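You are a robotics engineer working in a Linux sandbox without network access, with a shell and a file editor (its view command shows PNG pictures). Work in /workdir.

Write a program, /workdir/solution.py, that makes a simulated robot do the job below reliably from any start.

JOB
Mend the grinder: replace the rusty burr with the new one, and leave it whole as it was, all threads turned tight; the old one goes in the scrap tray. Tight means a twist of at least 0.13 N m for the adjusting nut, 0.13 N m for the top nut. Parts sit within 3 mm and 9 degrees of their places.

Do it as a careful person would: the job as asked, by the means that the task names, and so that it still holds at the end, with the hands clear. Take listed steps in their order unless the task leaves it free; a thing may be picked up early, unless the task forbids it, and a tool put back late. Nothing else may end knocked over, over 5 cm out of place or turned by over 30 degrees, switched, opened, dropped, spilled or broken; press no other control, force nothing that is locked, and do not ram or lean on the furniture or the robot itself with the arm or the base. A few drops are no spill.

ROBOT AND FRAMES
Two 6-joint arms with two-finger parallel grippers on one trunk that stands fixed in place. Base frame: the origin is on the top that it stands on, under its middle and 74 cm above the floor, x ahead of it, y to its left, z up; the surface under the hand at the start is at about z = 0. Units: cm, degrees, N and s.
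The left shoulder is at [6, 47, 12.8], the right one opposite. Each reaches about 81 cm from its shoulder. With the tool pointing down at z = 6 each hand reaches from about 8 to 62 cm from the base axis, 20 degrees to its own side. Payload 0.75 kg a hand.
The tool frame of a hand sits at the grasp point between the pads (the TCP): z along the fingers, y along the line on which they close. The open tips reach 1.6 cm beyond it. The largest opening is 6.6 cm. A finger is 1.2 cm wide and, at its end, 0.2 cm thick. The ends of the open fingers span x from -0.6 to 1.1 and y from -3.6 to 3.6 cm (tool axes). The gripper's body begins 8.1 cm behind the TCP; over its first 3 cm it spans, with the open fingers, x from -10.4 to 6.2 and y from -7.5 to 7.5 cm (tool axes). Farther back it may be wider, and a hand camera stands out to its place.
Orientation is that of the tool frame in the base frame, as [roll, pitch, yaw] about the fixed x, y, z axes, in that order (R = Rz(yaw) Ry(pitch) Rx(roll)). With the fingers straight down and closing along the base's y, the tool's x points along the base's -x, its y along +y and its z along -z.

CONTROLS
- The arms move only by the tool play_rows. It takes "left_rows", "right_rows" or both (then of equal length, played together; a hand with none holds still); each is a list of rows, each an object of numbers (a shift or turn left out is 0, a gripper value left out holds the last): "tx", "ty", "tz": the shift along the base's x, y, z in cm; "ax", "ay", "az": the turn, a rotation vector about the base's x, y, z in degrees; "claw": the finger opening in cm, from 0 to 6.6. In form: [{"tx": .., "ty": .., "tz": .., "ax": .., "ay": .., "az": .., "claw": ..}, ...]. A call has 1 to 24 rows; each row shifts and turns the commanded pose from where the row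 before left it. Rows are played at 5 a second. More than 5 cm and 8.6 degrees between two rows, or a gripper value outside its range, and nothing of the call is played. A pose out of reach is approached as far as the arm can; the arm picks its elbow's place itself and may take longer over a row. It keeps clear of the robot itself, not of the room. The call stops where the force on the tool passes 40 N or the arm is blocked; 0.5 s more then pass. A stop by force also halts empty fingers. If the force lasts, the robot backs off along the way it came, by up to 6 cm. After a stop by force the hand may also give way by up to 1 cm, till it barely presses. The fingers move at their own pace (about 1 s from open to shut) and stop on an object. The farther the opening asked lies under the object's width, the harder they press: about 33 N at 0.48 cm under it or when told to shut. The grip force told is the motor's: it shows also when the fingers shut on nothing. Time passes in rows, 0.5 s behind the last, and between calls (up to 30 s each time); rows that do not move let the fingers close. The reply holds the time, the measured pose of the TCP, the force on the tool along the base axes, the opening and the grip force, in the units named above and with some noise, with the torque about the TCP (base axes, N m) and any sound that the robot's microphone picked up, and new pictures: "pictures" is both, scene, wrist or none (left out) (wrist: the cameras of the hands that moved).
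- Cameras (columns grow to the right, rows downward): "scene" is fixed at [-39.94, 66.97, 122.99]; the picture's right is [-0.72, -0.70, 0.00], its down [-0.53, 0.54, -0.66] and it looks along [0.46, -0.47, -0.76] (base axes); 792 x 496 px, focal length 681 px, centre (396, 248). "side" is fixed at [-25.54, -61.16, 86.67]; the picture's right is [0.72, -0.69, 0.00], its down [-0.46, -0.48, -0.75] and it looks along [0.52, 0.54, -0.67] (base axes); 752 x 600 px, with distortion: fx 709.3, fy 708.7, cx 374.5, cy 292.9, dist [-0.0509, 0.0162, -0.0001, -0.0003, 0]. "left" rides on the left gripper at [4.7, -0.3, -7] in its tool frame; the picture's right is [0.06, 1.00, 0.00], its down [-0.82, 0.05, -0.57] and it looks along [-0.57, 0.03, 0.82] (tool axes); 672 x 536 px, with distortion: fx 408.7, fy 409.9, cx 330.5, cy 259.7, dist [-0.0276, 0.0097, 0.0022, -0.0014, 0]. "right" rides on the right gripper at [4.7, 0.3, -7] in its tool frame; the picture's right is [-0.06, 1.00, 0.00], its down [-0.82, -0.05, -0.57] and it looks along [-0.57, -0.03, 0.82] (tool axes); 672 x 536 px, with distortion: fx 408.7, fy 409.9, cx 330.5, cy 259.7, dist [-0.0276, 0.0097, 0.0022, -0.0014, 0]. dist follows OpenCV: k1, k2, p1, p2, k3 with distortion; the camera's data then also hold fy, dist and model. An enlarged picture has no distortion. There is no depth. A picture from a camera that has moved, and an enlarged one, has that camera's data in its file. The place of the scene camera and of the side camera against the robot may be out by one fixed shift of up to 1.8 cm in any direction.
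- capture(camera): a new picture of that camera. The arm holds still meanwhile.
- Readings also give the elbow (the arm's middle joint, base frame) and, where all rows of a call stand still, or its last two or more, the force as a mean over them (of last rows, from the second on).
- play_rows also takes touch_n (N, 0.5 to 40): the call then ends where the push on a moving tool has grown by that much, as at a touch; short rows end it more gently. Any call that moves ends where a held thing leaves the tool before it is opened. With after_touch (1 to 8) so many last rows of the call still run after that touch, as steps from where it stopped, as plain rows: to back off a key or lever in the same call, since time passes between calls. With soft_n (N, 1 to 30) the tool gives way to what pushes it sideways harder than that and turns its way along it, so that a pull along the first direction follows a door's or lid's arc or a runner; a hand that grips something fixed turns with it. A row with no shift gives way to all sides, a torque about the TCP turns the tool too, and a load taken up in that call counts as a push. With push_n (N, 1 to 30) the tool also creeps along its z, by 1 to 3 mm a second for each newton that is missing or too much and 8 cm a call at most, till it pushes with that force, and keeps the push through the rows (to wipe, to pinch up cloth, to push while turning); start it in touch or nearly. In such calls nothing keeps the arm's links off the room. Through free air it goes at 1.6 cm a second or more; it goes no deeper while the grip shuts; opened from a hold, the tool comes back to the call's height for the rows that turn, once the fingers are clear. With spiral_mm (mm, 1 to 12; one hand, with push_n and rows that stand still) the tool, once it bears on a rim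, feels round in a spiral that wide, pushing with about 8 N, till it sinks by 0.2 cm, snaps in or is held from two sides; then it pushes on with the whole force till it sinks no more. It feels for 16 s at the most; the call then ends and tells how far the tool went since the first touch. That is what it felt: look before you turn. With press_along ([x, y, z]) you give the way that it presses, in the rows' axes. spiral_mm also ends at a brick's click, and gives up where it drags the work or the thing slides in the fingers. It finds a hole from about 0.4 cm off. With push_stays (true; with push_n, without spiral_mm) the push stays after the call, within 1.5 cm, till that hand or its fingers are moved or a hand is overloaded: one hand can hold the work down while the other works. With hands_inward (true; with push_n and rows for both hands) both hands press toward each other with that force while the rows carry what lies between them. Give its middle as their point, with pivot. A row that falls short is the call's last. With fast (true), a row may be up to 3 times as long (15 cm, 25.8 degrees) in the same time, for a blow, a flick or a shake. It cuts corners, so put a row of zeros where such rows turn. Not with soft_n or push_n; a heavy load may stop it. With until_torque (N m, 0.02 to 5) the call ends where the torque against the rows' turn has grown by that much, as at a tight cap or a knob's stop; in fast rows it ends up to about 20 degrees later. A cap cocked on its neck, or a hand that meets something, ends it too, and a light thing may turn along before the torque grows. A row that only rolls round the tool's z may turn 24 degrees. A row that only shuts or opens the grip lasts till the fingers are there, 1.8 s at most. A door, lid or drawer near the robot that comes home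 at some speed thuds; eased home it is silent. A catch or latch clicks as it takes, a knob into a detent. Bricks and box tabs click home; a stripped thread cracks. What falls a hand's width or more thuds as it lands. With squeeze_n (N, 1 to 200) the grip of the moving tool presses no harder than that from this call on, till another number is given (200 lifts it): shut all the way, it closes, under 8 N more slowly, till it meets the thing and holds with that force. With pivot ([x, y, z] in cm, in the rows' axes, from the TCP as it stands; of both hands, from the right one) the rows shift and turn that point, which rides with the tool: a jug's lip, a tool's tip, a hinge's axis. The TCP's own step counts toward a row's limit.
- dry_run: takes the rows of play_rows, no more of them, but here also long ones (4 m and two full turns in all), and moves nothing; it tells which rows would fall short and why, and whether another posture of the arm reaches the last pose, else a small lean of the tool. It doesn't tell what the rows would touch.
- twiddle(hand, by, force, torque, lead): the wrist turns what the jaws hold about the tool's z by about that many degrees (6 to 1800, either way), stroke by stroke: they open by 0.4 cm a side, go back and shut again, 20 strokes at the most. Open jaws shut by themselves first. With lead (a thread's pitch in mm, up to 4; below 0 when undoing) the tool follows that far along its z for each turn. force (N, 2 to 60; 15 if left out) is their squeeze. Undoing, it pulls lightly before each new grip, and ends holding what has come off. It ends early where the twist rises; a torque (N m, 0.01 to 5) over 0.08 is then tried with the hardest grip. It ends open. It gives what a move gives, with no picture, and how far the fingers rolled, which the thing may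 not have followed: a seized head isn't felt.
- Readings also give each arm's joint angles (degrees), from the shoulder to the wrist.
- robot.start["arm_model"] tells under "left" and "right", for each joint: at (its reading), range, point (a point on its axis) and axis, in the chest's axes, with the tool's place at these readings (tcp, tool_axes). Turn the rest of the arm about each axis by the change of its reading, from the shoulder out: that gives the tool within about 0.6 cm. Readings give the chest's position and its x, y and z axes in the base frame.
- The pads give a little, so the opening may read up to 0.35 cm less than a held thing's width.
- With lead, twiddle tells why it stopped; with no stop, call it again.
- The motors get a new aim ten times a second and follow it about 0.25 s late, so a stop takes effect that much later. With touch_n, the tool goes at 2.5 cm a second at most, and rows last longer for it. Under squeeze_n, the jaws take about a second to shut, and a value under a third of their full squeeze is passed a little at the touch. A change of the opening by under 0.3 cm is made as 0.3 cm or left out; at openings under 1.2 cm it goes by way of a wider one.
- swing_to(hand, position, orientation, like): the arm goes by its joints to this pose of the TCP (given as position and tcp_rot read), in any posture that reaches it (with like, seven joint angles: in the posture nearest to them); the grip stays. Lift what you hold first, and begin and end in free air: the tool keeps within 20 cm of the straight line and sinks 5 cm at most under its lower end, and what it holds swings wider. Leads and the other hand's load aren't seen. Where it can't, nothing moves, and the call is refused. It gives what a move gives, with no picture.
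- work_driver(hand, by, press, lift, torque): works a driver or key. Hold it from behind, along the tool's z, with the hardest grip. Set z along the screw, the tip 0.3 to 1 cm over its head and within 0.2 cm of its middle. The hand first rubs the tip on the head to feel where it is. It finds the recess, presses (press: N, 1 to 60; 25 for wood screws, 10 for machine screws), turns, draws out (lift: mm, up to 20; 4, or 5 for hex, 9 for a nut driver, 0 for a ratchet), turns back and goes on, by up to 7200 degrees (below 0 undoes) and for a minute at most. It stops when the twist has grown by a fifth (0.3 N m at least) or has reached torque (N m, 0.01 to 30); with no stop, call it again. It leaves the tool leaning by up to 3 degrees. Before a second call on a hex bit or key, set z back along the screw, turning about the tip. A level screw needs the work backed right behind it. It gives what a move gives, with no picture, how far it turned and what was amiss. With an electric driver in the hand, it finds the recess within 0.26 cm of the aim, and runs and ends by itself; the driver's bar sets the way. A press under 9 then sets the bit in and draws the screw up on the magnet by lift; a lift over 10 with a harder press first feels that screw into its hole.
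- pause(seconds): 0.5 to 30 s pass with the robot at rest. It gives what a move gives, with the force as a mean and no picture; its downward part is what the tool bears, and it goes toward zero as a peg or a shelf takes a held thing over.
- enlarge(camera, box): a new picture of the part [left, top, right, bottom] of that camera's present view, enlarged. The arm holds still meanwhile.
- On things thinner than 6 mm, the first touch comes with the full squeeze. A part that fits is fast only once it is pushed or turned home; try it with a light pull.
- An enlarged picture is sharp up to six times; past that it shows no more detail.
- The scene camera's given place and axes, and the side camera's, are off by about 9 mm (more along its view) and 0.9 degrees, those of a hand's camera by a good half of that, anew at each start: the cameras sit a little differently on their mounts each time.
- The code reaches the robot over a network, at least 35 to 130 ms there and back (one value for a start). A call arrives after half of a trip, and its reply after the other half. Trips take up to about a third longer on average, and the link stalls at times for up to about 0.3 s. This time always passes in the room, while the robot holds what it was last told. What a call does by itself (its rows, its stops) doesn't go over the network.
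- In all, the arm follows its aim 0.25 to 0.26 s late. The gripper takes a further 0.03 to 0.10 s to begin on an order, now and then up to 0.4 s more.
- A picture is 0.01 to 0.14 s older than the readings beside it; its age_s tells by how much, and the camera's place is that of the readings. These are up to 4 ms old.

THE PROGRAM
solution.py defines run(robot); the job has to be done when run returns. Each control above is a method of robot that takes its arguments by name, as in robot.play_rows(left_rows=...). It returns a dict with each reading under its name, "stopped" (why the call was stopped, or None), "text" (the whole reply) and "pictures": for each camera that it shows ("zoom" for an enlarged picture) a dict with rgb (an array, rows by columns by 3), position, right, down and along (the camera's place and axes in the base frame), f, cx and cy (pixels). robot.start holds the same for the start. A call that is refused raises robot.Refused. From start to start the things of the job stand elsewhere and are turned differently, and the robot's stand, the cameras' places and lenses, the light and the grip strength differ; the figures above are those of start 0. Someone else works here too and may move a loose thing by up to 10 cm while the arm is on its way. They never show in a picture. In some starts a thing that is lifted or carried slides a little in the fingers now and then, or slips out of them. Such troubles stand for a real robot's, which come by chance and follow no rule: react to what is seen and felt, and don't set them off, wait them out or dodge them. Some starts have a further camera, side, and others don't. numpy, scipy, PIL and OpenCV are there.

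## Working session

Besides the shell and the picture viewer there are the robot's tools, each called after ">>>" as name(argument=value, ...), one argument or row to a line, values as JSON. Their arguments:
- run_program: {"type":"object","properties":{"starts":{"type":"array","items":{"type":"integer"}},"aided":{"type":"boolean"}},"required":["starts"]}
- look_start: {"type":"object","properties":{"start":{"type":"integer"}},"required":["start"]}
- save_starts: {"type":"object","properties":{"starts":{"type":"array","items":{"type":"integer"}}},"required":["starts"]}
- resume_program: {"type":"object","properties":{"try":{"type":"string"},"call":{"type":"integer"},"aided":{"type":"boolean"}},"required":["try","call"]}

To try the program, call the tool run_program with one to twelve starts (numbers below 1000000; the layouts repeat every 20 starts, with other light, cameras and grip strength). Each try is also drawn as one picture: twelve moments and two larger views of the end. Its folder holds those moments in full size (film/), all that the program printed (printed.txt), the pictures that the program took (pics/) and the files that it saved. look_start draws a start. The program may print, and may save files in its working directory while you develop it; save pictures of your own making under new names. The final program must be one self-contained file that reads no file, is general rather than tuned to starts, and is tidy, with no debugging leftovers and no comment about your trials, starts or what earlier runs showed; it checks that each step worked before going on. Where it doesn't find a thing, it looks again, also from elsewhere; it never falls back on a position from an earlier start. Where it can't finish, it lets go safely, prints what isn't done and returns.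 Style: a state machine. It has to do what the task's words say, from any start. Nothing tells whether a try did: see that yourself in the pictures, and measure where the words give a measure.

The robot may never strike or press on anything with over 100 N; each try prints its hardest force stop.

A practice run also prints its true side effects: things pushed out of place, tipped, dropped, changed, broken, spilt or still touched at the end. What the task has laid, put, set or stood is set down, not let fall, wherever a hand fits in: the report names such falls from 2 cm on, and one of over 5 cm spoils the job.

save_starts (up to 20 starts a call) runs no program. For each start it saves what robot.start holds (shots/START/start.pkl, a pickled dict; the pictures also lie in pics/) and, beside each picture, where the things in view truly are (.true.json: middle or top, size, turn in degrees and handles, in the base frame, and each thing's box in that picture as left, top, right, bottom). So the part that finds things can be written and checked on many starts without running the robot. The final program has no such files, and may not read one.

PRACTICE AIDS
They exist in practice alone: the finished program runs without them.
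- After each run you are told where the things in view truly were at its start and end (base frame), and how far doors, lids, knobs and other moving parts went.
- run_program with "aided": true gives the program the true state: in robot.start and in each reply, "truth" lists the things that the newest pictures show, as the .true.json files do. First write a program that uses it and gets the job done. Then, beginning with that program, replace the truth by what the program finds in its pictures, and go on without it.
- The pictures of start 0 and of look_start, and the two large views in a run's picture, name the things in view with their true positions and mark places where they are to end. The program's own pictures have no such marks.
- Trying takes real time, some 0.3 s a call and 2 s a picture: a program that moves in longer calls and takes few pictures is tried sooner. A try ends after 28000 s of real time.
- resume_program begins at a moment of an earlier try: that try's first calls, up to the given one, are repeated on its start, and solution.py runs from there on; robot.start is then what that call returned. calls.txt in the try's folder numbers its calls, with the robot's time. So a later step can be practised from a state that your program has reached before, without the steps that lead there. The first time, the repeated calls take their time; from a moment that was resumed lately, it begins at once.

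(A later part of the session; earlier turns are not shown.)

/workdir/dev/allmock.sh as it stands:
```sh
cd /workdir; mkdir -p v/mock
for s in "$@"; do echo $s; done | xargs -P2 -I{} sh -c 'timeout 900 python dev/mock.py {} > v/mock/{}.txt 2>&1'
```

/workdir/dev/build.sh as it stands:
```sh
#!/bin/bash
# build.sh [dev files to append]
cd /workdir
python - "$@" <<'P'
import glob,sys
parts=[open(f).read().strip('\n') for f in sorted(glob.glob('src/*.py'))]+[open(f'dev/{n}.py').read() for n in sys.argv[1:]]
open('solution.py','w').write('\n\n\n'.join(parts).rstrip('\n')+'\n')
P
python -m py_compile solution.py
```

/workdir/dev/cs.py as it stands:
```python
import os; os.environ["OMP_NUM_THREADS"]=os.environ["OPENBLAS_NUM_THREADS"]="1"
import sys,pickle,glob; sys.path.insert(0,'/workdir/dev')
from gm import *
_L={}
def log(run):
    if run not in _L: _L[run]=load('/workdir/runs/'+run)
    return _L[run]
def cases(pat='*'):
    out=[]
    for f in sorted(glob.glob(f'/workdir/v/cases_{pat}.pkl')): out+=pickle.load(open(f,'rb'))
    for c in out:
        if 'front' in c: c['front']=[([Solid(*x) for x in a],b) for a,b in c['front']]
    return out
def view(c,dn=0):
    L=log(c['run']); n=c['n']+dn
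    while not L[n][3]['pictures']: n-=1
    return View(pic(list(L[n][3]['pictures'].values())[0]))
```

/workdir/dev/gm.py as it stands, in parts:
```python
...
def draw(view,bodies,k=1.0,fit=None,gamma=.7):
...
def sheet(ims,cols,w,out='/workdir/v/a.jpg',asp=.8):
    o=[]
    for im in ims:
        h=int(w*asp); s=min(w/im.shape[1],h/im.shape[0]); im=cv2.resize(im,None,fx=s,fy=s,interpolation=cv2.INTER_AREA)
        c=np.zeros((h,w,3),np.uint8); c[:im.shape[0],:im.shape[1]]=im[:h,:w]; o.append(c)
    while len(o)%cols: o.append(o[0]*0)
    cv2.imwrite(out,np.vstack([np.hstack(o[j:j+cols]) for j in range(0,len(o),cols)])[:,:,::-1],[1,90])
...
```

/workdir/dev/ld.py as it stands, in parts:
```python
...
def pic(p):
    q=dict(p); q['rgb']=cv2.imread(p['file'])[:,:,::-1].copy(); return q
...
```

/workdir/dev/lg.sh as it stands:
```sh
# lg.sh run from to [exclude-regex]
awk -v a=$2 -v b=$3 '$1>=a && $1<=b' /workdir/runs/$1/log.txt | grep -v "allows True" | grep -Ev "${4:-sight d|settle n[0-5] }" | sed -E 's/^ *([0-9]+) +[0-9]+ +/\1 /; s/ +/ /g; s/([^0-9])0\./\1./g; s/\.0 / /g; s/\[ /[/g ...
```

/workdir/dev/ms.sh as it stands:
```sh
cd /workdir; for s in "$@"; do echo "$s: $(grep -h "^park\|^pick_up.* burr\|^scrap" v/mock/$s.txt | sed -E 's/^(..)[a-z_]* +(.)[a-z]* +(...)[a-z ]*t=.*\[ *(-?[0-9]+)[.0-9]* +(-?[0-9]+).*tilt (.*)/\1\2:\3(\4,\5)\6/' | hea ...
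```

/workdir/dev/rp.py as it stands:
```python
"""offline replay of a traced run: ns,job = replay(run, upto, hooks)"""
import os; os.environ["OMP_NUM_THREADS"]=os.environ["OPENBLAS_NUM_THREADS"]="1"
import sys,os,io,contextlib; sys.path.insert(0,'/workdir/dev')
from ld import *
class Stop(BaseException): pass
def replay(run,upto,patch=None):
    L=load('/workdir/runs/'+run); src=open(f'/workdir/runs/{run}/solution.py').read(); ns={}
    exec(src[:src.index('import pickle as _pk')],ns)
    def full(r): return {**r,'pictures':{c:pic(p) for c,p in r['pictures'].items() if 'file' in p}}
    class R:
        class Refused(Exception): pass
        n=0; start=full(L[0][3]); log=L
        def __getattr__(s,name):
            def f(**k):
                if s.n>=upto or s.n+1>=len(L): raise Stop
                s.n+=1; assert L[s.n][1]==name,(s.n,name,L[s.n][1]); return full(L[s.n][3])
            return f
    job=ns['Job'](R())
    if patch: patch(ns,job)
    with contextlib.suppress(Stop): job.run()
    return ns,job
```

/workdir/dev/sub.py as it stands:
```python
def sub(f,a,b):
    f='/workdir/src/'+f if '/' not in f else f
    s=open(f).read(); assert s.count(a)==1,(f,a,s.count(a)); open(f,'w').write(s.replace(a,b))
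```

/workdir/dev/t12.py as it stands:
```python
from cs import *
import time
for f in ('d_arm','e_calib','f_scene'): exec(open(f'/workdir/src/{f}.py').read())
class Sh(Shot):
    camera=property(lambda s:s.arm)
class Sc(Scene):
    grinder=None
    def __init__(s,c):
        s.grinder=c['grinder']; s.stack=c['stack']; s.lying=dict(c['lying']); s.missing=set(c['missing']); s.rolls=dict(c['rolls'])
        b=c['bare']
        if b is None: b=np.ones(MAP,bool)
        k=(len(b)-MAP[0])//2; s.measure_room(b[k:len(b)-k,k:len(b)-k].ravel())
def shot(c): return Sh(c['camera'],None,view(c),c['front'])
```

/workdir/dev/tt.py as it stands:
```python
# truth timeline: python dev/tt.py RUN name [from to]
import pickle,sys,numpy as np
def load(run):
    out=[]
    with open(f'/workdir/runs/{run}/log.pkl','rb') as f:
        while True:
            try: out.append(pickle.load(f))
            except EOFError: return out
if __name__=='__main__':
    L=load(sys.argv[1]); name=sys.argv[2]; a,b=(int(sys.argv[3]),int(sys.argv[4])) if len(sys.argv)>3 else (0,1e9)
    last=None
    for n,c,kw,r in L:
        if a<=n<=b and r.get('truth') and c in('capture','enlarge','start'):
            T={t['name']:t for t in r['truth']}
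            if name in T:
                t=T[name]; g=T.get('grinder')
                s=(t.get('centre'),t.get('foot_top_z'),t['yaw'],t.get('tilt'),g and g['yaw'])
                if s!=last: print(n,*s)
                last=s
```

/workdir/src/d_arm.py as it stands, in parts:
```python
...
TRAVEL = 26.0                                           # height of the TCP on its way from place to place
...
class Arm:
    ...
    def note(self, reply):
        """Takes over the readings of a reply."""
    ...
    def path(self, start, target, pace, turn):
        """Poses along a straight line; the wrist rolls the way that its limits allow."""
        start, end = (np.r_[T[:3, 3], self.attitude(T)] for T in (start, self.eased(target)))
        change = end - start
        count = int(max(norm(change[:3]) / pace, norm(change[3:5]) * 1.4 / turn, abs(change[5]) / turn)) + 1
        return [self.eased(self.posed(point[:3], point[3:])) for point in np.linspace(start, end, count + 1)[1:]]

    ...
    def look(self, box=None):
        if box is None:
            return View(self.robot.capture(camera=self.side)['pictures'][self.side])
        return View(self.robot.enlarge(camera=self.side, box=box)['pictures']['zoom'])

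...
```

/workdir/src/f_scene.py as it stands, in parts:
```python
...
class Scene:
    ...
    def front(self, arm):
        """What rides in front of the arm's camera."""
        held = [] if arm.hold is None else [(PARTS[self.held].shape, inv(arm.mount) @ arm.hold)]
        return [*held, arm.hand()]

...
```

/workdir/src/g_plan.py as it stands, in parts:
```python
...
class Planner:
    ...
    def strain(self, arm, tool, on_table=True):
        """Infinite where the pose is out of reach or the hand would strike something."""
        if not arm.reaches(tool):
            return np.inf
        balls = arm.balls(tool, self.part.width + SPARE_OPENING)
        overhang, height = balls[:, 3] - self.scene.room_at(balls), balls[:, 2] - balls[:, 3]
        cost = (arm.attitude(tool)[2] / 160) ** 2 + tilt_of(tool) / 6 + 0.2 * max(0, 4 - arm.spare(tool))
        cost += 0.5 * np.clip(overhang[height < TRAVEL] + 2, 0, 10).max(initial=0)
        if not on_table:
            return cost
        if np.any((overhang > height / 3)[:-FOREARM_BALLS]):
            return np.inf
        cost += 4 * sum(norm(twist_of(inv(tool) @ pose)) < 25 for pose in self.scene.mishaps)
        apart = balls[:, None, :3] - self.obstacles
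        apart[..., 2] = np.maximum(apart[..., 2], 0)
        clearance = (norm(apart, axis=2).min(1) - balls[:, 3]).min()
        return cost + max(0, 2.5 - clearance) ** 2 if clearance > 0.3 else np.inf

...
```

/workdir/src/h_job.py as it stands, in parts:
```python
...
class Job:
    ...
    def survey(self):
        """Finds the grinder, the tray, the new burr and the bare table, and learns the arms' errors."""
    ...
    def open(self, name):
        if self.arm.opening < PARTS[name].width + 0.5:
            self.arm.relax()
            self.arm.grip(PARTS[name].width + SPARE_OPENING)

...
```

```bash
cd /workdir && python - <<'E'
import sys,re; sys.path.insert(0,'dev')
from sub import sub
sub('g_plan.py','''0.5 * np.clip(overhang[height < TRAVEL] + 2, 0, 10).max(initial=0)''','''0.25 * np.clip(overhang[height < TRAVEL] + 2, 0, 6).max(initial=0) ** 2''')
E
time bash dev/allmock.sh 0 1 2 3 4 5 6 7 8 9 10 11 12 13 14 15; bash dev/ms.sh 0 1 2 3 4 5 6 7 8 9 10 11 12 13 14 15
```

```text
0: pal:top(2,17)1 pal:cra(10,23)0 pal:col(2,25)0 pal:adj(16,31)0 pal:cov(30,-1)0 pal:rus(40,0)1 pir:rus(40,0)2 scr:rus(14,-13)0 pil:bur(11,-3)0 
   !! leaflet 1 [40.43 -0.09  4.83] t=488
1: pal:top(12,13)0 pal:cra(32,27)0 pal:col(2,13)0 pal:adj(20,23)0 pal:cov(8,23)0 pal:rus(16,-0)0 pir:rus(16,-0)0 scr:rus(34,-20)0 pil:bur(33,-6)8 
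2: pal:top(16,15)0 pal:cra(32,25)0 pal:col(6,13)0 pal:adj(38,36)0 pal:cov(20,29)0 pal:rus(12,5)0 pir:rus(12,5)0 scr:rus(33,-12)0 pil:bur(20,-1)0 
3: pal:top(12,13)0 pal:cra(32,27)1 pal:col(2,13)0 pal:adj(20,27)0 pal:cov(8,25)0 pal:rus(14,-0)0 pir:rus(14,-0)0 scr:rus(30,-9)0 pil:bur(12,-10)0 
4: pal:top(4,15)0 pal:cra(20,27)0 pal:col(10,23)0 pal:adj(38,4)0 pal:cov(28,-3)0 pal:rus(16,-4)0 pir:rus(16,-4)0 scr:rus(16,-16)0 pil:bur(9,-4)0 
5: pal:top(30,26)0 pal:cra(6,13)0 pal:col(8,23)0 pal:adj(20,29)0 pal:cov(34,36)0 pal:rus(14,-2)0 pir:rus(14,-2)0 scr:rus(27,-11)0 pil:bur(17,-12)8 
6: pal:top(28,21)0 pal:cra(10,17)0 pal:col(34,29)0 pal:adj(18,23)0 pal:cov(2,23)0 pal:rus(12,-6)0 pir:rus(12,-6)0 scr:rus(31,-12)0 pir:bur(19,-29)0 par:bur(12,-5)0 pil:bur(12,-5)0 
7: pal:top(22,17)0 pal:cra(6,13)0 pal:col(28,25)0 pal:adj(12,19)0 pal:cov(18,29)0 pal:rus(33,-2)0 pir:rus(33,-2)0 scr:rus(30,-19)0 pir:bur(17,-19)0 
8: par:top(14,-13)1 par:cra(34,-32)0 par:col(4,-13)0 par:adj(20,-26)0 par:cov(52,-18)4 scr:rus(34,-19)4 pir:bur(24,-15)4 
9: pal:top(2,13)0 pal:cra(22,33)0 pal:col(4,23)0 pal:adj(12,29)0 pal:cov(16,-4)0 pal:rus(26,1)0 pir:rus(26,1)0 scr:rus(24,-20)0 pil:bur(30,-7)8 
10: pal:top(18,15)0 pal:cra(32,25)0 pal:col(8,13)0 pal:adj(22,26)0 pal:cov(36,36)0 pal:rus(14,-0)0 pir:rus(14,-0)0 scr:rus(22,-22)0 pil:bur(21,-11)8 
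11: pal:top(10,13)0 pal:cra(32,25)0 pal:col(22,25)0 pal:adj(38,36)0 pal:cov(4,23)0 pal:rus(20,-6)0 pir:rus(20,-6)0 scr:rus(30,-19)0 pil:bur(9,-7)0 
12: pal:top(30,24)0 pal:cra(2,21)0 pal:col(32,34)0 pal:adj(20,29)0 pal:cov(10,27)0 pal:rus(30,1)0 pir:rus(30,1)0 scr:rus(27,-11)0 pil:bur(15,-5)0 
13: par:top(28,-11)0 par:cra(1,-25)0 par:col(14,-27)0 par:adj(44,-29)0 par:cov(38,-3)0 scr:rus(29,-27)0 pir:bur(39,-13)0 
14: pal:top(4,13)0 pal:cra(34,32)0 pal:col(8,23)0 pal:adj(22,33)0 pal:cov(36,-1)0 scl:rus(22,-4)1 pil:bur(8,-1)12 
15: pal:top(12,13)0 pal:cra(34,30)0 pal:col(2,13)0 pal:adj(18,23)0 pal:cov(38,40)0 pal:rus(16,-0)0 pir:rus(16,-0)0 scr:rus(35,-12)0 pir:bur(22,-15)0 par:bur(16,-0)0 pil:bur(16,-0)0 
real	8m26.813s
user	16m8.451s
sys	0m8.963s
```

```bash
cd /workdir && bash dev/build.sh rec trace && rm -rf dev/src_026 && cp -r src dev/src_026; df -h /workdir | tail -1
```

```text
/dev/vda        252G  2.1G   80G   3% /
```

>>> run_program(
  starts=[205,206,211,212,215,216,217,218,219,202,203,210],
  aided=true,
)

```text
start 205: the program ran to its end; ended at 1670 s after 1764 calls; force stops 0; side effects: none; picture: runs/026_start205/film.png
truly, at the start (base frame, cm): grinder middle [21.6, 11.5, 9.3], turned -104.0 degrees; burr middle [17.2, -12.3, 1.8], turned 40.0 degrees; hopper cover middle [21.9, 11.5, 12.2], turned -104.0 degrees; locking collar middle [21.9, 11.5, 15.5], turned -104.0 degrees; grinder crank middle [20.9, 7.4, 17.9], turned -104.0 degrees; adjusting nut middle [21.9, 11.5, 14.6], turned -104.0 degrees; top nut middle [21.9, 11.5, 18.4], turned -104.0 degrees; boxmill scrap top [27.9, -11.3, 0.4], turned -88.0 degrees; leaflet middle [52.0, 25.3, 13.3], turned -98.0 degrees
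truly, at the end (base frame, cm): grinder middle [21.8, 11.5, 9.3], turned -103.0 degrees; burr middle [22.1, 11.4, 10.0], turned 78.0 degrees; hopper cover middle [22.2, 11.4, 12.2], turned -104.0 degrees; locking collar middle [22.1, 11.4, 15.5], turned -106.0 degrees; grinder crank middle [20.8, 7.4, 17.9], turned -108.0 degrees; adjusting nut middle [22.1, 11.4, 14.6], turned -120.0 degrees; top nut middle [22.1, 11.4, 18.4], turned -118.0 degrees; rusty burr middle [27.9, -11.4, 2.2], turned -179.0 degrees; boxmill scrap top [27.9, -11.3, 0.4], turned -89.0 degrees; leaflet middle [52.0, 25.3, 13.3], turned -98.0 degrees; scrap tray middle [27.9, -11.3, 1.1], turned -89.0 degrees
Trouble: the burr does not go down the shaft.
The grinder is whole with its new burr, both nuts are tight, and the rusty burr is in the tray.

start 206: the program ran to its end; ended at 1423 s after 1429 calls; force stops 0; side effects: none; picture: runs/026_start206/film.png
truly, at the start (base frame, cm): grinder middle [26.0, 5.3, 9.3], turned -78.0 degrees; burr middle [19.4, -29.6, 1.8], turned 109.0 degrees; hopper cover middle [26.3, 5.4, 12.2], turned -78.0 degrees; locking collar middle [26.3, 5.4, 15.5], turned -78.0 degrees; grinder crank middle [27.2, 1.2, 17.9], turned -78.0 degrees; adjusting nut middle [26.3, 5.4, 14.6], turned -78.0 degrees; top nut middle [26.3, 5.4, 18.4], turned -78.0 degrees; boxmill scrap top [31.4, -12.1, 0.4], turned -166.0 degrees; scrap tray middle [31.4, -12.1, 1.1], turned -166.0 degrees; leaflet middle [54.7, 21.2, 13.3], turned -86.0 degrees
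truly, at the end (base frame, cm): grinder middle [26.3, 5.8, 9.3], turned -75.0 degrees; burr middle [26.5, 6.0, 10.0], turned -165.0 degrees; hopper cover middle [26.5, 6.0, 12.2], turned -76.0 degrees; locking collar middle [26.5, 5.9, 15.5], turned -77.0 degrees; grinder crank middle [27.3, 1.7, 17.9], turned -80.0 degrees; adjusting nut middle [26.5, 5.9, 14.6], turned -119.0 degrees; top nut middle [26.5, 5.9, 18.4], turned -134.0 degrees; rusty burr middle [31.3, -12.0, 2.2], turned -120.0 degrees; boxmill scrap top [31.4, -12.1, 0.4], turned -166.0 degrees; leaflet middle [54.7, 21.2, 13.3], turned -86.0 degrees; scrap tray middle [31.4, -12.1, 1.1], turned -166.0 degrees
The grinder is whole with its new burr, both nuts are tight, and the rusty burr is in the tray.

start 211: the program ran to its end; ended at 1395 s after 1331 calls; force stops 0; side effects: none; picture: runs/026_start211/film.png
truly, at the start (base frame, cm): grinder middle [24.7, 8.1, 9.3], turned -119.0 degrees; burr middle [9.6, -7.2, 1.8], turned 134.0 degrees; hopper cover middle [24.9, 8.0, 12.2], turned -119.0 degrees; locking collar middle [24.9, 8.0, 15.5], turned -119.0 degrees; grinder crank middle [22.9, 4.3, 17.9], turned -119.0 degrees; adjusting nut middle [24.9, 8.0, 14.6], turned -119.0 degrees; top nut middle [24.9, 8.0, 18.4], turned -119.0 degrees; boxmill scrap top [30.0, -20.0, 0.4], turned -90.0 degrees; scrap tray middle [30.0, -20.0, 1.1], turned -90.0 degrees
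truly, at the end (base frame, cm): grinder middle [24.6, 8.1, 9.3], turned -124.0 degrees; burr middle [24.8, 7.9, 10.0], turned 146.0 degrees; hopper cover middle [24.8, 7.9, 12.2], turned -125.0 degrees; locking collar middle [24.8, 7.9, 15.5], turned -128.0 degrees; grinder crank middle [22.2, 4.6, 17.9], turned -129.0 degrees; adjusting nut middle [24.8, 8.0, 14.6], turned -128.0 degrees; top nut middle [24.8, 8.0, 18.4], turned -141.0 degrees; rusty burr middle [29.9, -19.9, 2.2], turned -90.0 degrees; boxmill scrap top [30.0, -20.0, 0.4], turned -90.0 degrees; scrap tray middle [30.0, -20.0, 1.1], turned -90.0 degrees; leaflet middle [59.1, 35.5, 13.3], turned -81.0 degrees
Trouble: the adjusting nut is not where it was.
The grinder is whole with its new burr, both nuts are tight, and the rusty burr is in the tray.

start 212: the program ran to its end; ended at 1675 s after 1804 calls; force stops 0; side effects: none; picture: runs/026_start212/film.png
truly, at the start (base frame, cm): grinder middle [16.8, 12.5, 9.3], turned -73.0 degrees; burr middle [15.3, -5.7, 1.8], turned 127.0 degrees; hopper cover middle [17.1, 12.6, 12.2], turned -73.0 degrees; locking collar middle [17.1, 12.6, 15.5], turned -73.0 degrees; grinder crank middle [18.3, 8.5, 17.9], turned -73.0 degrees; adjusting nut middle [17.1, 12.6, 14.6], turned -73.0 degrees; top nut middle [17.1, 12.6, 18.4], turned -73.0 degrees; boxmill scrap top [28.0, -11.8, 0.4], turned 70.0 degrees; leaflet middle [50.2, 23.9, 13.3], turned -99.0 degrees
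truly, at the end (base frame, cm): grinder middle [17.1, 12.3, 9.3], turned -75.0 degrees; burr middle [17.4, 12.4, 10.0], turned 105.0 degrees; hopper cover middle [17.4, 12.3, 12.2], turned -73.0 degrees; locking collar middle [17.4, 12.3, 15.5], turned -78.0 degrees; grinder crank middle [18.0, 8.1, 17.9], turned -81.0 degrees; adjusting nut middle [17.4, 12.3, 14.6], turned -63.0 degrees; top nut middle [17.4, 12.3, 18.4], turned -88.0 degrees; rusty burr middle [28.5, -11.7, 2.2], turned -60.0 degrees; boxmill scrap top [28.0, -11.8, 0.4], turned 70.0 degrees; leaflet middle [50.2, 23.9, 13.3], turned -99.0 degrees; scrap tray middle [28.0, -11.8, 1.1], turned 70.0 degrees
Trouble: the fingers do not get round the adjusting nut.
Trouble: the left arm did not get through (stopped in row 6 (left hand): the held thing left the tool; the commanded pose is now the measured one).
The grinder is whole with its new burr, both nuts are tight, and the rusty burr is in the tray.

start 215: the program ran to its end; ended at 1328 s after 1362 calls; force stops 0; side effects: none; picture: runs/026_start215/film.png
truly, at the start (base frame, cm): grinder middle [29.6, 12.0, 9.3], turned -141.0 degrees; burr middle [22.2, -15.7, 1.8], turned 41.0 degrees; hopper cover middle [29.8, 11.7, 12.2], turned -141.0 degrees; locking collar middle [29.8, 11.7, 15.5], turned -141.0 degrees; grinder crank middle [26.5, 9.1, 17.9], turned -141.0 degrees; adjusting nut middle [29.8, 11.7, 14.6], turned -141.0 degrees; top nut middle [29.8, 11.7, 18.4], turned -141.0 degrees; boxmill scrap top [36.0, -12.2, 0.4], turned 112.0 degrees; leaflet middle [61.8, 20.2, 13.3], turned -86.0 degrees
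truly, at the end (base frame, cm): grinder middle [29.6, 11.9, 9.3], turned -141.0 degrees; burr middle [29.8, 11.8, 10.0], turned 39.0 degrees; hopper cover middle [29.8, 11.7, 12.2], turned -140.0 degrees; locking collar middle [29.8, 11.8, 15.5], turned -142.0 degrees; grinder crank middle [26.3, 9.4, 17.9], turned -147.0 degrees; adjusting nut middle [29.8, 11.7, 14.6], turned -155.0 degrees; top nut middle [29.8, 11.7, 18.4], turned 168.0 degrees; rusty burr middle [36.2, -12.3, 2.2], turned 150.0 degrees; boxmill scrap top [36.0, -12.2, 0.4], turned 112.0 degrees
The grinder is whole with its new burr, both nuts are tight, and the rusty burr is in the tray.

start 216: the program ran to its end; ended at 1393 s after 1403 calls; force stops 0; side effects: none; picture: runs/026_start216/film.png
truly, at the start (base frame, cm): grinder middle [17.4, 5.0, 9.3], turned -145.0 degrees; burr middle [14.6, -17.8, 1.8], turned 127.0 degrees; hopper cover middle [17.6, 4.7, 12.2], turned -145.0 degrees; locking collar middle [17.6, 4.7, 15.5], turned -145.0 degrees; grinder crank middle [14.1, 2.3, 17.9], turned -145.0 degrees; adjusting nut middle [17.6, 4.7, 14.6], turned -145.0 degrees; top nut middle [17.6, 4.7, 18.4], turned -145.0 degrees; boxmill scrap top [30.0, -20.0, 0.4], turned -90.0 degrees; scrap tray middle [30.0, -20.0, 1.1], turned -90.0 degrees; leaflet middle [59.3, 26.5, 13.3], turned -89.0 degrees
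truly, at the end (base frame, cm): grinder middle [17.5, 4.9, 9.3], turned -145.0 degrees; burr middle [17.7, 4.7, 10.0], turned 125.0 degrees; hopper cover middle [17.7, 4.6, 12.2], turned -146.0 degrees; locking collar middle [17.6, 4.7, 15.5], turned -149.0 degrees; grinder crank middle [13.9, 2.6, 17.9], turned -151.0 degrees; adjusting nut middle [17.6, 4.7, 14.6], turned -160.0 degrees; top nut middle [17.6, 4.7, 18.4], turned -167.0 degrees; rusty burr middle [30.2, -19.7, 2.2], turned -120.0 degrees; boxmill scrap top [30.0, -20.0, 0.4], turned -90.0 degrees; scrap tray middle [30.0, -20.0, 1.1], turned -90.0 degrees; leaflet middle [59.3, 26.5, 13.3], turned -89.0 degrees
Trouble: the left arm did not get through (stopped in row 5 (left hand): the torque grew by the amount asked; the commanded pose is now the measured one).
The grinder is whole with its new burr, both nuts are tight, and the rusty burr is in the tray.

start 217: the program ran to its end; ended at 1454 s after 1513 calls; force stops 0; side effects: none; picture: runs/026_start217/film.png
truly, at the start (base frame, cm): grinder middle [19.8, 13.0, 9.3], turned -50.0 degrees; burr middle [10.5, -11.7, 1.8], turned 16.0 degrees; hopper cover middle [20.0, 13.2, 12.2], turned -50.0 degrees; locking collar middle [20.0, 13.2, 15.5], turned -50.0 degrees; grinder crank middle [22.7, 9.9, 17.9], turned -50.0 degrees; adjusting nut middle [20.0, 13.2, 14.6], turned -50.0 degrees; top nut middle [20.0, 13.2, 18.4], turned -50.0 degrees; boxmill scrap top [30.0, -20.0, 0.4], turned -90.0 degrees; leaflet middle [57.4, 22.3, 13.3], turned -86.0 degrees; scrap tray middle [30.0, -20.0, 1.1], turned -90.0 degrees
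truly, at the end (base frame, cm): grinder middle [20.1, 13.0, 9.3], turned -52.0 degrees; burr middle [20.4, 13.1, 10.0], turned 38.0 degrees; hopper cover middle [20.3, 13.2, 12.2], turned -51.0 degrees; locking collar middle [20.4, 13.2, 15.5], turned -55.0 degrees; grinder crank middle [22.7, 9.6, 17.9], turned -57.0 degrees; adjusting nut middle [20.4, 13.1, 14.6], turned -103.0 degrees; top nut middle [20.4, 13.1, 18.4], turned -75.0 degrees; rusty burr middle [30.1, -20.0, 2.2], turned -59.0 degrees; boxmill scrap top [30.0, -20.0, 0.4], turned -90.0 degrees; scrap tray middle [30.0, -20.0, 1.1], turned -90.0 degrees; leaflet middle [57.4, 22.3, 13.3], turned -86.0 degrees
The grinder is whole with its new burr, both nuts are tight, and the rusty burr is in the tray.

start 218: the program ran to its end; ended at 1393 s after 1344 calls; force stops 0; side effects: none; picture: runs/026_start218/film.png
truly, at the start (base frame, cm): grinder middle [30.6, 5.4, 9.3], turned -104.0 degrees; burr middle [9.9, -9.3, 1.8], turned 111.0 degrees; hopper cover middle [30.8, 5.3, 12.2], turned -104.0 degrees; locking collar middle [30.8, 5.3, 15.5], turned -104.0 degrees; grinder crank middle [29.8, 1.2, 17.9], turned -104.0 degrees; adjusting nut middle [30.8, 5.3, 14.6], turned -104.0 degrees; top nut middle [30.8, 5.3, 18.4], turned -104.0 degrees; boxmill scrap top [23.6, -13.8, 0.4], turned -1.0 degrees; scrap tray middle [23.6, -13.8, 1.1], turned -1.0 degrees; leaflet middle [54.9, 37.3, 13.3], turned -93.0 degrees
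truly, at the end (base frame, cm): grinder middle [30.6, 5.3, 9.3], turned -106.0 degrees; burr middle [30.9, 5.2, 10.0], turned 164.0 degrees; hopper cover middle [30.9, 5.1, 12.2], turned -104.0 degrees; locking collar middle [30.9, 5.2, 15.5], turned -108.0 degrees; grinder crank middle [29.3, 1.3, 17.9], turned -112.0 degrees; adjusting nut middle [30.8, 5.2, 14.6], turned -129.0 degrees; top nut middle [30.8, 5.2, 18.4], turned -168.0 degrees; rusty burr middle [24.0, -13.7, 2.2], turned -150.0 degrees; boxmill scrap top [23.6, -13.8, 0.4], turned -1.0 degrees; leaflet middle [57.4, 40.7, 13.3], turned -89.0 degrees; scrap tray middle [23.6, -13.8, 1.1], turned -1.0 degrees
The grinder is whole with its new burr, both nuts are tight, and the rusty burr is in the tray.

start 219: the program ran to its end; ended at 1310 s after 1305 calls; force stops 0; side effects: none; picture: runs/026_start219/film.png
truly, at the start (base frame, cm): grinder middle [17.1, 4.7, 9.3], turned -104.0 degrees; burr middle [25.6, -10.4, 1.8], turned 23.0 degrees; hopper cover middle [17.3, 4.6, 12.2], turned -104.0 degrees; locking collar middle [17.3, 4.6, 15.5], turned -104.0 degrees; grinder crank middle [16.3, 0.5, 17.9], turned -104.0 degrees; adjusting nut middle [17.3, 4.6, 14.6], turned -104.0 degrees; top nut middle [17.3, 4.6, 18.4], turned -104.0 degrees; boxmill scrap top [30.0, -20.0, 0.4], turned -90.0 degrees; scrap tray middle [30.0, -20.0, 1.1], turned -90.0 degrees; leaflet middle [52.3, 36.2, 13.3], turned -94.0 degrees
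truly, at the end (base frame, cm): grinder middle [17.1, 4.8, 9.3], turned -103.0 degrees; burr middle [17.4, 4.7, 10.0], turned -14.0 degrees; hopper cover middle [17.4, 4.7, 12.2], turned -105.0 degrees; locking collar middle [17.4, 4.8, 15.5], turned -108.0 degrees; grinder crank middle [16.1, 0.7, 17.9], turned -109.0 degrees; adjusting nut middle [17.4, 4.7, 14.6], turned -141.0 degrees; top nut middle [17.4, 4.7, 18.4], turned -113.0 degrees; rusty burr middle [30.3, -19.8, 2.2], turned -121.0 degrees; boxmill scrap top [30.0, -20.0, 0.4], turned -90.0 degrees; leaflet middle [52.3, 36.2, 13.3], turned -94.0 degrees; scrap tray middle [30.0, -20.0, 1.1], turned -90.0 degrees
The grinder is whole with its new burr, both nuts are tight, and the rusty burr is in the tray.

start 202: the program ran to its end; ended at 1379 s after 1347 calls; force stops 0; side effects: none; picture: runs/026_start202/film.png
truly, at the start (base frame, cm): grinder middle [30.6, 10.3, 9.3], turned -103.0 degrees; burr middle [20.3, -1.6, 1.8], turned -170.0 degrees; hopper cover middle [30.9, 10.2, 12.2], turned -103.0 degrees; locking collar middle [30.9, 10.2, 15.5], turned -103.0 degrees; grinder crank middle [30.0, 6.1, 17.9], turned -103.0 degrees; adjusting nut middle [30.9, 10.2, 14.6], turned -103.0 degrees; top nut middle [30.9, 10.2, 18.4], turned -103.0 degrees; boxmill scrap top [33.5, -12.2, 0.4], turned -135.0 degrees; scrap tray middle [33.5, -12.2, 1.1], turned -135.0 degrees; leaflet middle [58.4, 19.9, 13.3], turned -96.0 degrees
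truly, at the end (base frame, cm): grinder middle [30.8, 10.5, 9.3], turned -101.0 degrees; burr middle [31.1, 10.4, 10.0], turned 169.0 degrees; hopper cover middle [31.0, 10.5, 12.2], turned -100.0 degrees; locking collar middle [31.1, 10.5, 15.5], turned -104.0 degrees; grinder crank middle [29.8, 6.4, 17.9], turned -107.0 degrees; adjusting nut middle [31.1, 10.5, 14.6], turned -118.0 degrees; top nut middle [31.1, 10.5, 18.4], turned -153.0 degrees; rusty burr middle [33.4, -12.5, 2.2], turned 179.0 degrees; boxmill scrap top [33.5, -12.2, 0.4], turned -135.0 degrees; scrap tray middle [33.5, -12.2, 1.1], turned -135.0 degrees
The grinder is whole with its new burr, both nuts are tight, and the rusty burr is in the tray.

start 203: the program ran to its end; ended at 1526 s after 1579 calls; force stops 0; side effects: none; picture: runs/026_start203/film.png
truly, at the start (base frame, cm): grinder middle [27.2, 11.2, 9.3], turned -105.0 degrees; burr middle [12.9, -10.0, 1.8], turned -121.0 degrees; hopper cover middle [27.5, 11.1, 12.2], turned -105.0 degrees; locking collar middle [27.5, 11.1, 15.5], turned -105.0 degrees; grinder crank middle [26.4, 7.0, 17.9], turned -105.0 degrees; adjusting nut middle [27.5, 11.1, 14.6], turned -105.0 degrees; top nut middle [27.5, 11.1, 18.4], turned -105.0 degrees; boxmill scrap top [30.6, -9.0, 0.4], turned -120.0 degrees; leaflet middle [53.7, 23.5, 13.3], turned -108.0 degrees; scrap tray middle [30.6, -9.0, 1.1], turned -120.0 degrees
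truly, at the end (base frame, cm): grinder middle [27.1, 11.0, 9.3], turned -107.0 degrees; burr middle [27.4, 11.0, 10.0], turned -108.0 degrees; hopper cover middle [27.4, 10.9, 12.2], turned -108.0 degrees; locking collar middle [27.4, 10.9, 15.5], turned -109.0 degrees; grinder crank middle [25.8, 7.0, 17.9], turned -112.0 degrees; adjusting nut middle [27.4, 10.9, 14.6], turned -128.0 degrees; top nut middle [27.4, 10.9, 18.4], turned -118.0 degrees; rusty burr middle [31.1, -8.6, 2.2], turned 179.0 degrees; boxmill scrap top [30.6, -9.0, 0.4], turned -120.0 degrees; leaflet middle [53.9, 23.4, 13.3], turned -108.0 degrees
Trouble: something is in the way of the adjusting nut.
Trouble: the grinder is not where it was.
The grinder is whole with its new burr, both nuts are tight, and the rusty burr is in the tray.

start 210: the program ran to its end; ended at 1762 s after 1951 calls; force stops 0; side effects: none; picture: runs/026_start210/film.png
truly, at the start (base frame, cm): grinder middle [30.7, 4.9, 9.3], turned -107.0 degrees; burr middle [21.2, -11.2, 1.8], turned 105.0 degrees; hopper cover middle [31.0, 4.9, 12.2], turned -107.0 degrees; locking collar middle [31.0, 4.9, 15.5], turned -107.0 degrees; grinder crank middle [29.8, 0.8, 17.9], turned -107.0 degrees; adjusting nut middle [31.0, 4.9, 14.6], turned -107.0 degrees; top nut middle [31.0, 4.9, 18.4], turned -107.0 degrees; boxmill scrap top [22.3, -23.0, 0.4], turned 65.0 degrees; scrap tray middle [22.3, -23.0, 1.1], turned 65.0 degrees; leaflet middle [56.5, 29.7, 13.3], turned -85.0 degrees
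truly, at the end (base frame, cm): grinder middle [30.0, 5.3, 9.3], turned -108.0 degrees; burr middle [30.3, 5.3, 10.0], turned 161.0 degrees; hopper cover middle [30.3, 5.3, 12.2], turned -109.0 degrees; locking collar middle [30.3, 5.2, 15.5], turned -110.0 degrees; grinder crank middle [28.6, 1.4, 17.9], turned -114.0 degrees; adjusting nut middle [30.3, 5.3, 14.6], turned -173.0 degrees; top nut middle [30.3, 5.3, 18.4], turned -130.0 degrees; rusty burr middle [22.4, -22.6, 2.2], turned -151.0 degrees; boxmill scrap top [22.3, -23.0, 0.4], turned 65.0 degrees; scrap tray middle [22.3, -23.0, 1.1], turned 65.0 degrees; leaflet middle [56.5, 29.7, 13.3], turned -85.0 degrees
Trouble: the left arm did not get through (stopped in row 1 (left hand): the held thing left the tool; the commanded pose is now the measured one).
Trouble: the left arm did not get through (stopped in row 7 (left hand): the held thing left the tool; the commanded pose is now the measured one).
Trouble: the left arm did not get through (stopped in row 1 (left hand): the held thing left the tool; the commanded pose is now the measured one).
Trouble: the collar does not go down the shaft.
Trouble: the left arm did not get through (stopped in row 5 (left hand): the torque grew by the amount asked; the commanded pose is now the measured one).
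The grinder is whole with its new burr, both nuts are tight, and the rusty burr is in the tray.
```

```bash
cd /workdir; python dev/tt.py 026_start218 leaflet | awk '{k=$2$3; if(k!=p)print; p=k}'; python dev/tt.py 026_start203 leaflet | awk '{k=$2$3; if(k!=p)print; p=k}'; python dev/tt.py 026_start218 leaflet | head -20; grep "==" runs/026_start218/log.txt | awk '{printf "%s %s %s %s; ",$1,$4,$5,$6}'
```

```text
0 [54.9, 37.3, 13.3] [0.0, 26.5] -93.0 0 -104.0
469 [56.3, 39.2, 13.3] [0.0, 26.5] -91.0 0 -104.0
488 [57.4, 40.7, 13.3] [0.0, 26.5] -89.0 0 -104.0
0 [53.7, 23.5, 13.3] [0.0, 26.5] -108.0 0 -105.0
420 [53.9, 23.4, 13.3] [0.0, 26.5] -108.0 0 -105.0
0 [54.9, 37.3, 13.3] [0.0, 26.5] -93.0 0 -104.0
469 [56.3, 39.2, 13.3] [0.0, 26.5] -91.0 0 -104.0
488 [57.4, 40.7, 13.3] [0.0, 26.5] -89.0 0 -104.0
871 [57.4, 40.7, 13.3] [0.0, 26.5] -89.0 0 -105.0
1341 [57.4, 40.7, 13.3] [0.0, 26.5] -89.0 0 -106.0
0 survey top nut; 39 unscrew top nut; 140 lift_off top nut; 157 park top nut; 177 lift_off crank ; 206 park crank ; 224 lift_off collar ; 261 park collar ; 280 unscrew adjusting nut; 373 lift_off adjusting nut; 393 park adjusting nut; 413 lift_off cover ; 464 park cover ; 488 lift_off rusty burr; 546 park rusty burr; 566 pick_up rusty burr; 585 scrap rusty burr; 606 pick_up burr ; 632 fit_on burr ; 689 pick_up cover ; 711 fit_on cover ; 761 pick_up adjusting nut; 784 fit_on adjusting nut; 811 screw_on adjusting nut; 937 pick_up collar ; 956 fit_on collar ; 1035 pick_up crank ; 1053 fit_on crank ; 1078 pick_up top nut; 1096 fit_on top nut; 1119 screw_on top nut; 1334 inspect top nut; 
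```

View /workdir/runs/026_start218/film.png

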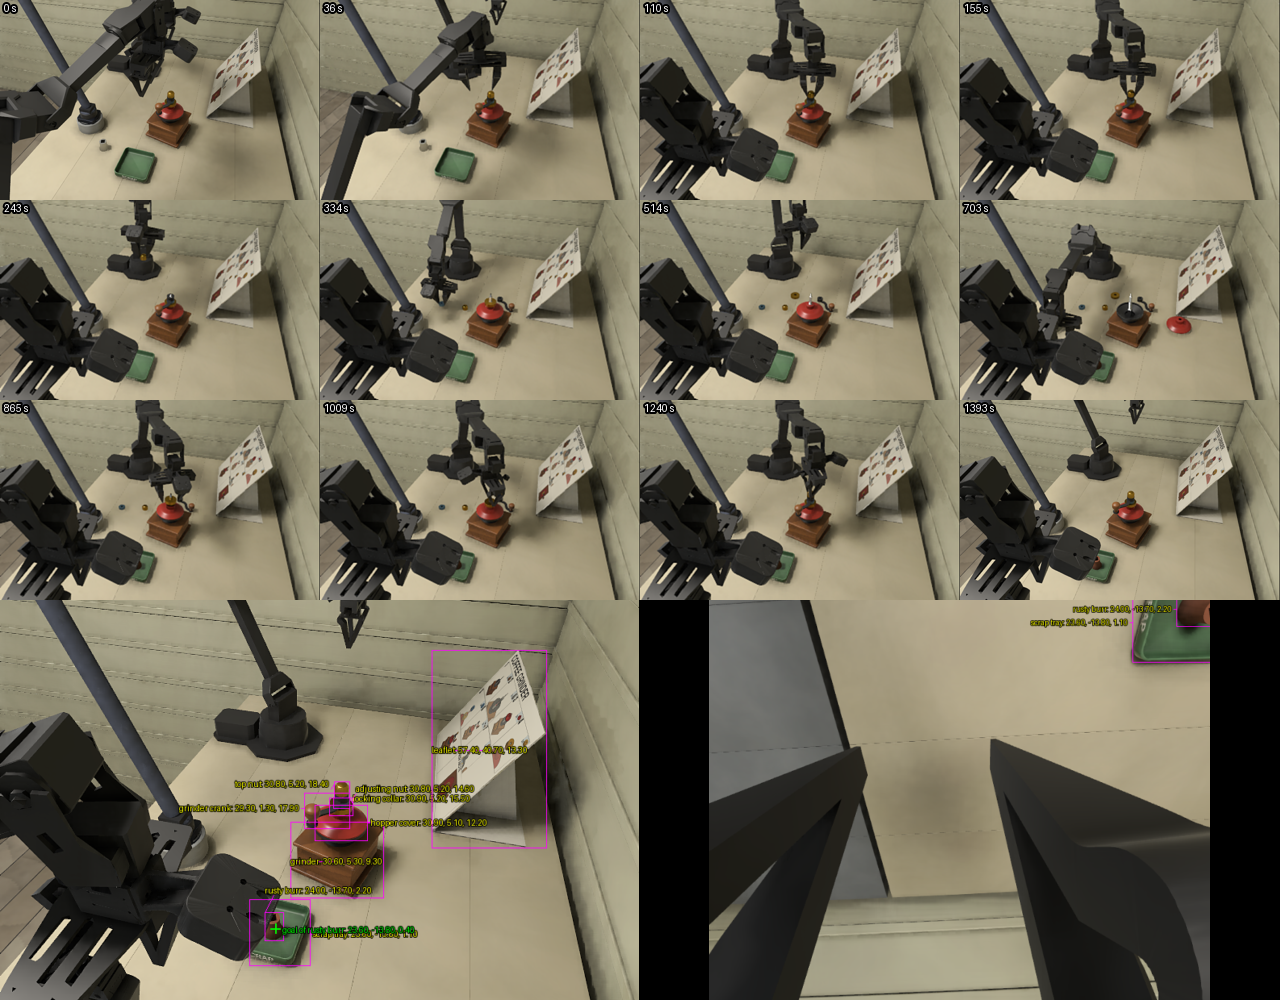

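```bash
cd /workdir && bash dev/lg.sh 026_start218 464 488 xxx; bash dev/lg.sh 026_start203 395 470 'sight d|settle n[0-5] '; python dev/t21.py 026_start218 026_start203 026_start219; python3 - <<'E'
import sys; sys.path.insert(0,'dev')
from tt import load
L=load('026_start218')
for n in range(464,480,2):
    k,c,kw,r=L[n]
    print(n,c,r.get('left_position'),r.get('left_tcp_rot'),r.get('left_wrist_force'),r.get('left_elbow'))
E
```

```text
464 hold d[-.03 .04 . .04 -.08 1.08] on [-.1 .14 20.03] y1 t.4 T[[31.1, 5.4] z20 y-104 t0] .98/227
464 -- lift_off left grinder [31.11 5.49 255.49] T[[30.6, 5.4] z y-104 t0] 
464 == park cover
469 hold d[-.04 .04 .03 .59 .85 -.56] on [-12.15 15.73 4.48] y13 t.9 T[[49.0, 13.3] z4.2 y-92 t1] .97/227
474 settle n5 [.15 .04 .1] 
482 creep False to .04 [.34 1.24 .76] Fz -1 -1 -1 -1 3 2 3 7 Fxy [.8 -1.2] 
487 creep to 5.43 [.02 .24 .39] Fz -2 -3 -2 Fxy [.2 .] 
488 spot cover r2 .9528907922912205 roll None [50.18 13.75 .06] y-91 t d[. -.04 .02 -1.12] T[[49.8, 13.7] z y-90 t0] .95/230
488 -- park left grinder [31.11 5.49 255.49] T[[30.6, 5.4] z y-104 t0] 
488 == lift_off rusty burr
414 creep to 21.41 [.16 .75 1.43] Fz -4 -4 -5 -4 -4 -4 -4 -4 -4 -4 -3 -4 -3 -3 -3 -3 -4 -4 -4 -3 -4 Fxy [-.6 .7] 
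414 -- recover left grinder [27.45 11.51 256.53] T[[27.2, 11.2] z y-105 t0] 
414 == take_stock adj
421 gauge cover 10.26 T[[27.5, 11.1] z10.3 y-105 t0] .96/113 .96/113
421 -- take_stock right grinder [27.42 11.52 256.67] T[[27.2, 11.2] z y-105 t0] 
423 == park adj
427 hold d[. . -. -.08 -.11 -.27] on [-9. -15.44 4.61] y-32 t.3 T[[14.8, 23.8] z4.5 y-146 t0] .81/160
434 creep False to .04 [.06 1.24 .17] Fz 2 2 0 -1 1 10 Fxy [-1.2 5.8] 
439 creep to 3.17 [.07 .09 .31] Fz -3 -3 -3 Fxy [-.3 -.4] 
440 spot adj r2 .8478260869565217 roll None [14.02 23.93 .03] y-137 t d[.01 .13 -. -2.11] T[[14.3, 23.9] z y-145 t0] .85/153
440 -- park left grinder [27.42 11.52 256.67] T[[27.2, 11.2] z y-105 t0] 
440 == lift_off cover
456 creep to 13.79 [.01 .13 .37] Fz 1 1 2 3 3 2 2 2 2 2 Fxy [-.3 -1.] 
457 gauge cover 10.30 T[[27.5, 11.1] z10.3 y-105 t0] .98/192 .98/192
463 close w3.04 g33 F[-.6 .1 1.] roll -4 
465 creep to 10.87 [.13 .23 .15] Fz -2 -3 Fxy [.8 -1.4] 
466 rise - T[[27.2, 11.2] z y-105 t0] T[[27.4, 11.1] z10.9 y-105 t0] .93/129
464 capture None None None None
466 play_rows [31.13, 5.83, 26.46] [-175.2, -0.7, 121.1] [-3.8, 6.8, -4.3] [17.28, 29.8, 35.4]
468 play_rows [49.1, 13.57, 8.71] [-175.0, -0.2, 134.9] [-0.6, -0.9, -0.4] [26.21, 32.32, 30.49]
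470 play_rows [49.46, 13.9, 6.34] [-174.1, -0.1, 136.3] [0.0, -1.9, 2.2] [26.61, 32.51, 30.1]
472 play_rows [49.92, 14.71, 5.7] [-173.9, -1.2, 137.2] [-0.5, -1.5, -1.5] [27.09, 32.68, 29.69]
474 play_rows [49.82, 14.14, 6.02] [-174.1, -0.6, 136.7] [-2.2, 1.8, -2.8] [27.01, 32.5, 29.68]
476 play_rows [50.0, 14.32, 5.46] [-174.1, -0.3, 137.0] [6.9, -4.2, -1.3] [27.0, 32.6, 29.69]
478 play_rows [49.9, 14.21, 5.1] [-174.3, -0.2, 137.1] [0.4, 0.6, -0.9] [27.0, 32.5, 29.71]
```

View /workdir/v/a.jpg

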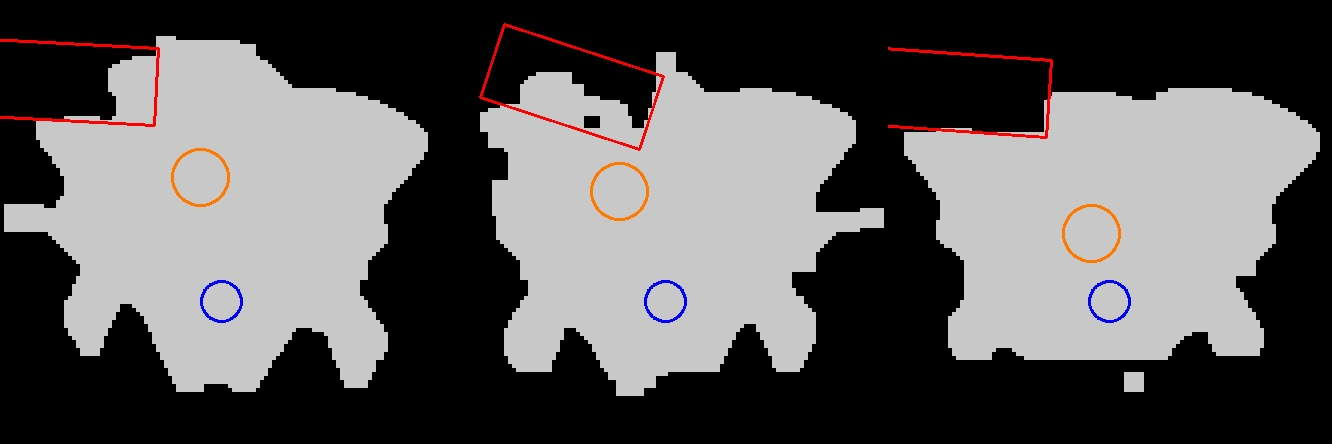

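```bash
cd /workdir && cat > dev/hsurvey.py <<'E'
# harvest survey shots (cameras, fronts) of runs -> v/survey_RUN.pkl
import sys,glob,pickle; sys.path.insert(0,'/workdir/dev')
from rp import *
src='\n'.join(open(f).read() for f in sorted(glob.glob('/workdir/dev/src_026/*.py'))); ns={}; exec(src,ns)
for run in sys.argv[1:]:
    L=load('/workdir/runs/'+run)
    def full(r): return {**r,'pictures':{c:pic(p) for c,p in r['pictures'].items() if 'file' in p}}
    class R:
        class Refused(Exception): pass
        n=0; start=full(L[0][3])
        def __getattr__(s,name):
            def f(**k):
                while name!='capture' and L[s.n+1][1]=='capture' and name=='play_rows': return full(L[s.n][3])
                s.n+=1
                while L[s.n][1]!=name:
                    if 'left_position' in L[s.n][3]: job.arm.note(L[s.n][3])
                    s.n+=1
                return full(L[s.n][3])
            return f
    rob=R(); job=ns['Job'](rob); num={}
    def shoot(s,arm,box=None):
        sh=ns['Shot'](arm,arm.q,arm.look(box),s.front(arm)); sh=sh._replace(q=arm.q); num[id(sh)]=rob.n; return sh
    def chart(s,shots):
        T={}
        for l in L[:60]:
            for t in l[3].get('truth') or []: T.setdefault(t['name'],t)
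        pickle.dump(dict(run=run,T=T,grinder=s.grinder,stack=s.stack,shots=[dict(run=run,n=num[id(x)],side=x.arm.side,camera=x.camera,front=[([tuple(y) for y in a],b) for a,b in x.front]) for x in shots]),open(f'/workdir/v/survey_{run}.pkl','wb')); raise Stop
    ns['Scene'].shoot=shoot; ns['Scene'].chart=chart
    try: job.survey()
    except Stop: print(run,'ok',flush=True)
E
ls runs | grep "^02[56]" | xargs -P2 -n9 python dev/hsurvey.py 2>&1 | tr '\n' ' '
cat > dev/t26.py <<'E'
from t12 import *
S=pickle.load(open(f'/workdir/v/survey_{sys.argv[1]}.pkl','rb')); ims=[]
for c in S['shots']: ims.append(draw(view(c),None,gamma=1))
sheet(ims,4,420)
E
python dev/t26.py 026_start203
```

```text
025_start105 ok 026_start206 ok 026_start210 ok 025_start106 ok 026_start211 ok 025_start111 ok 026_start212 ok 025_start112 ok 026_start215 ok 025_start115 ok 026_start216 ok 025_start116 ok 026_start202 ok 026_start217 ok 026_start203 ok 026_start218 ok 026_start205 ok 026_start219 ok 
```

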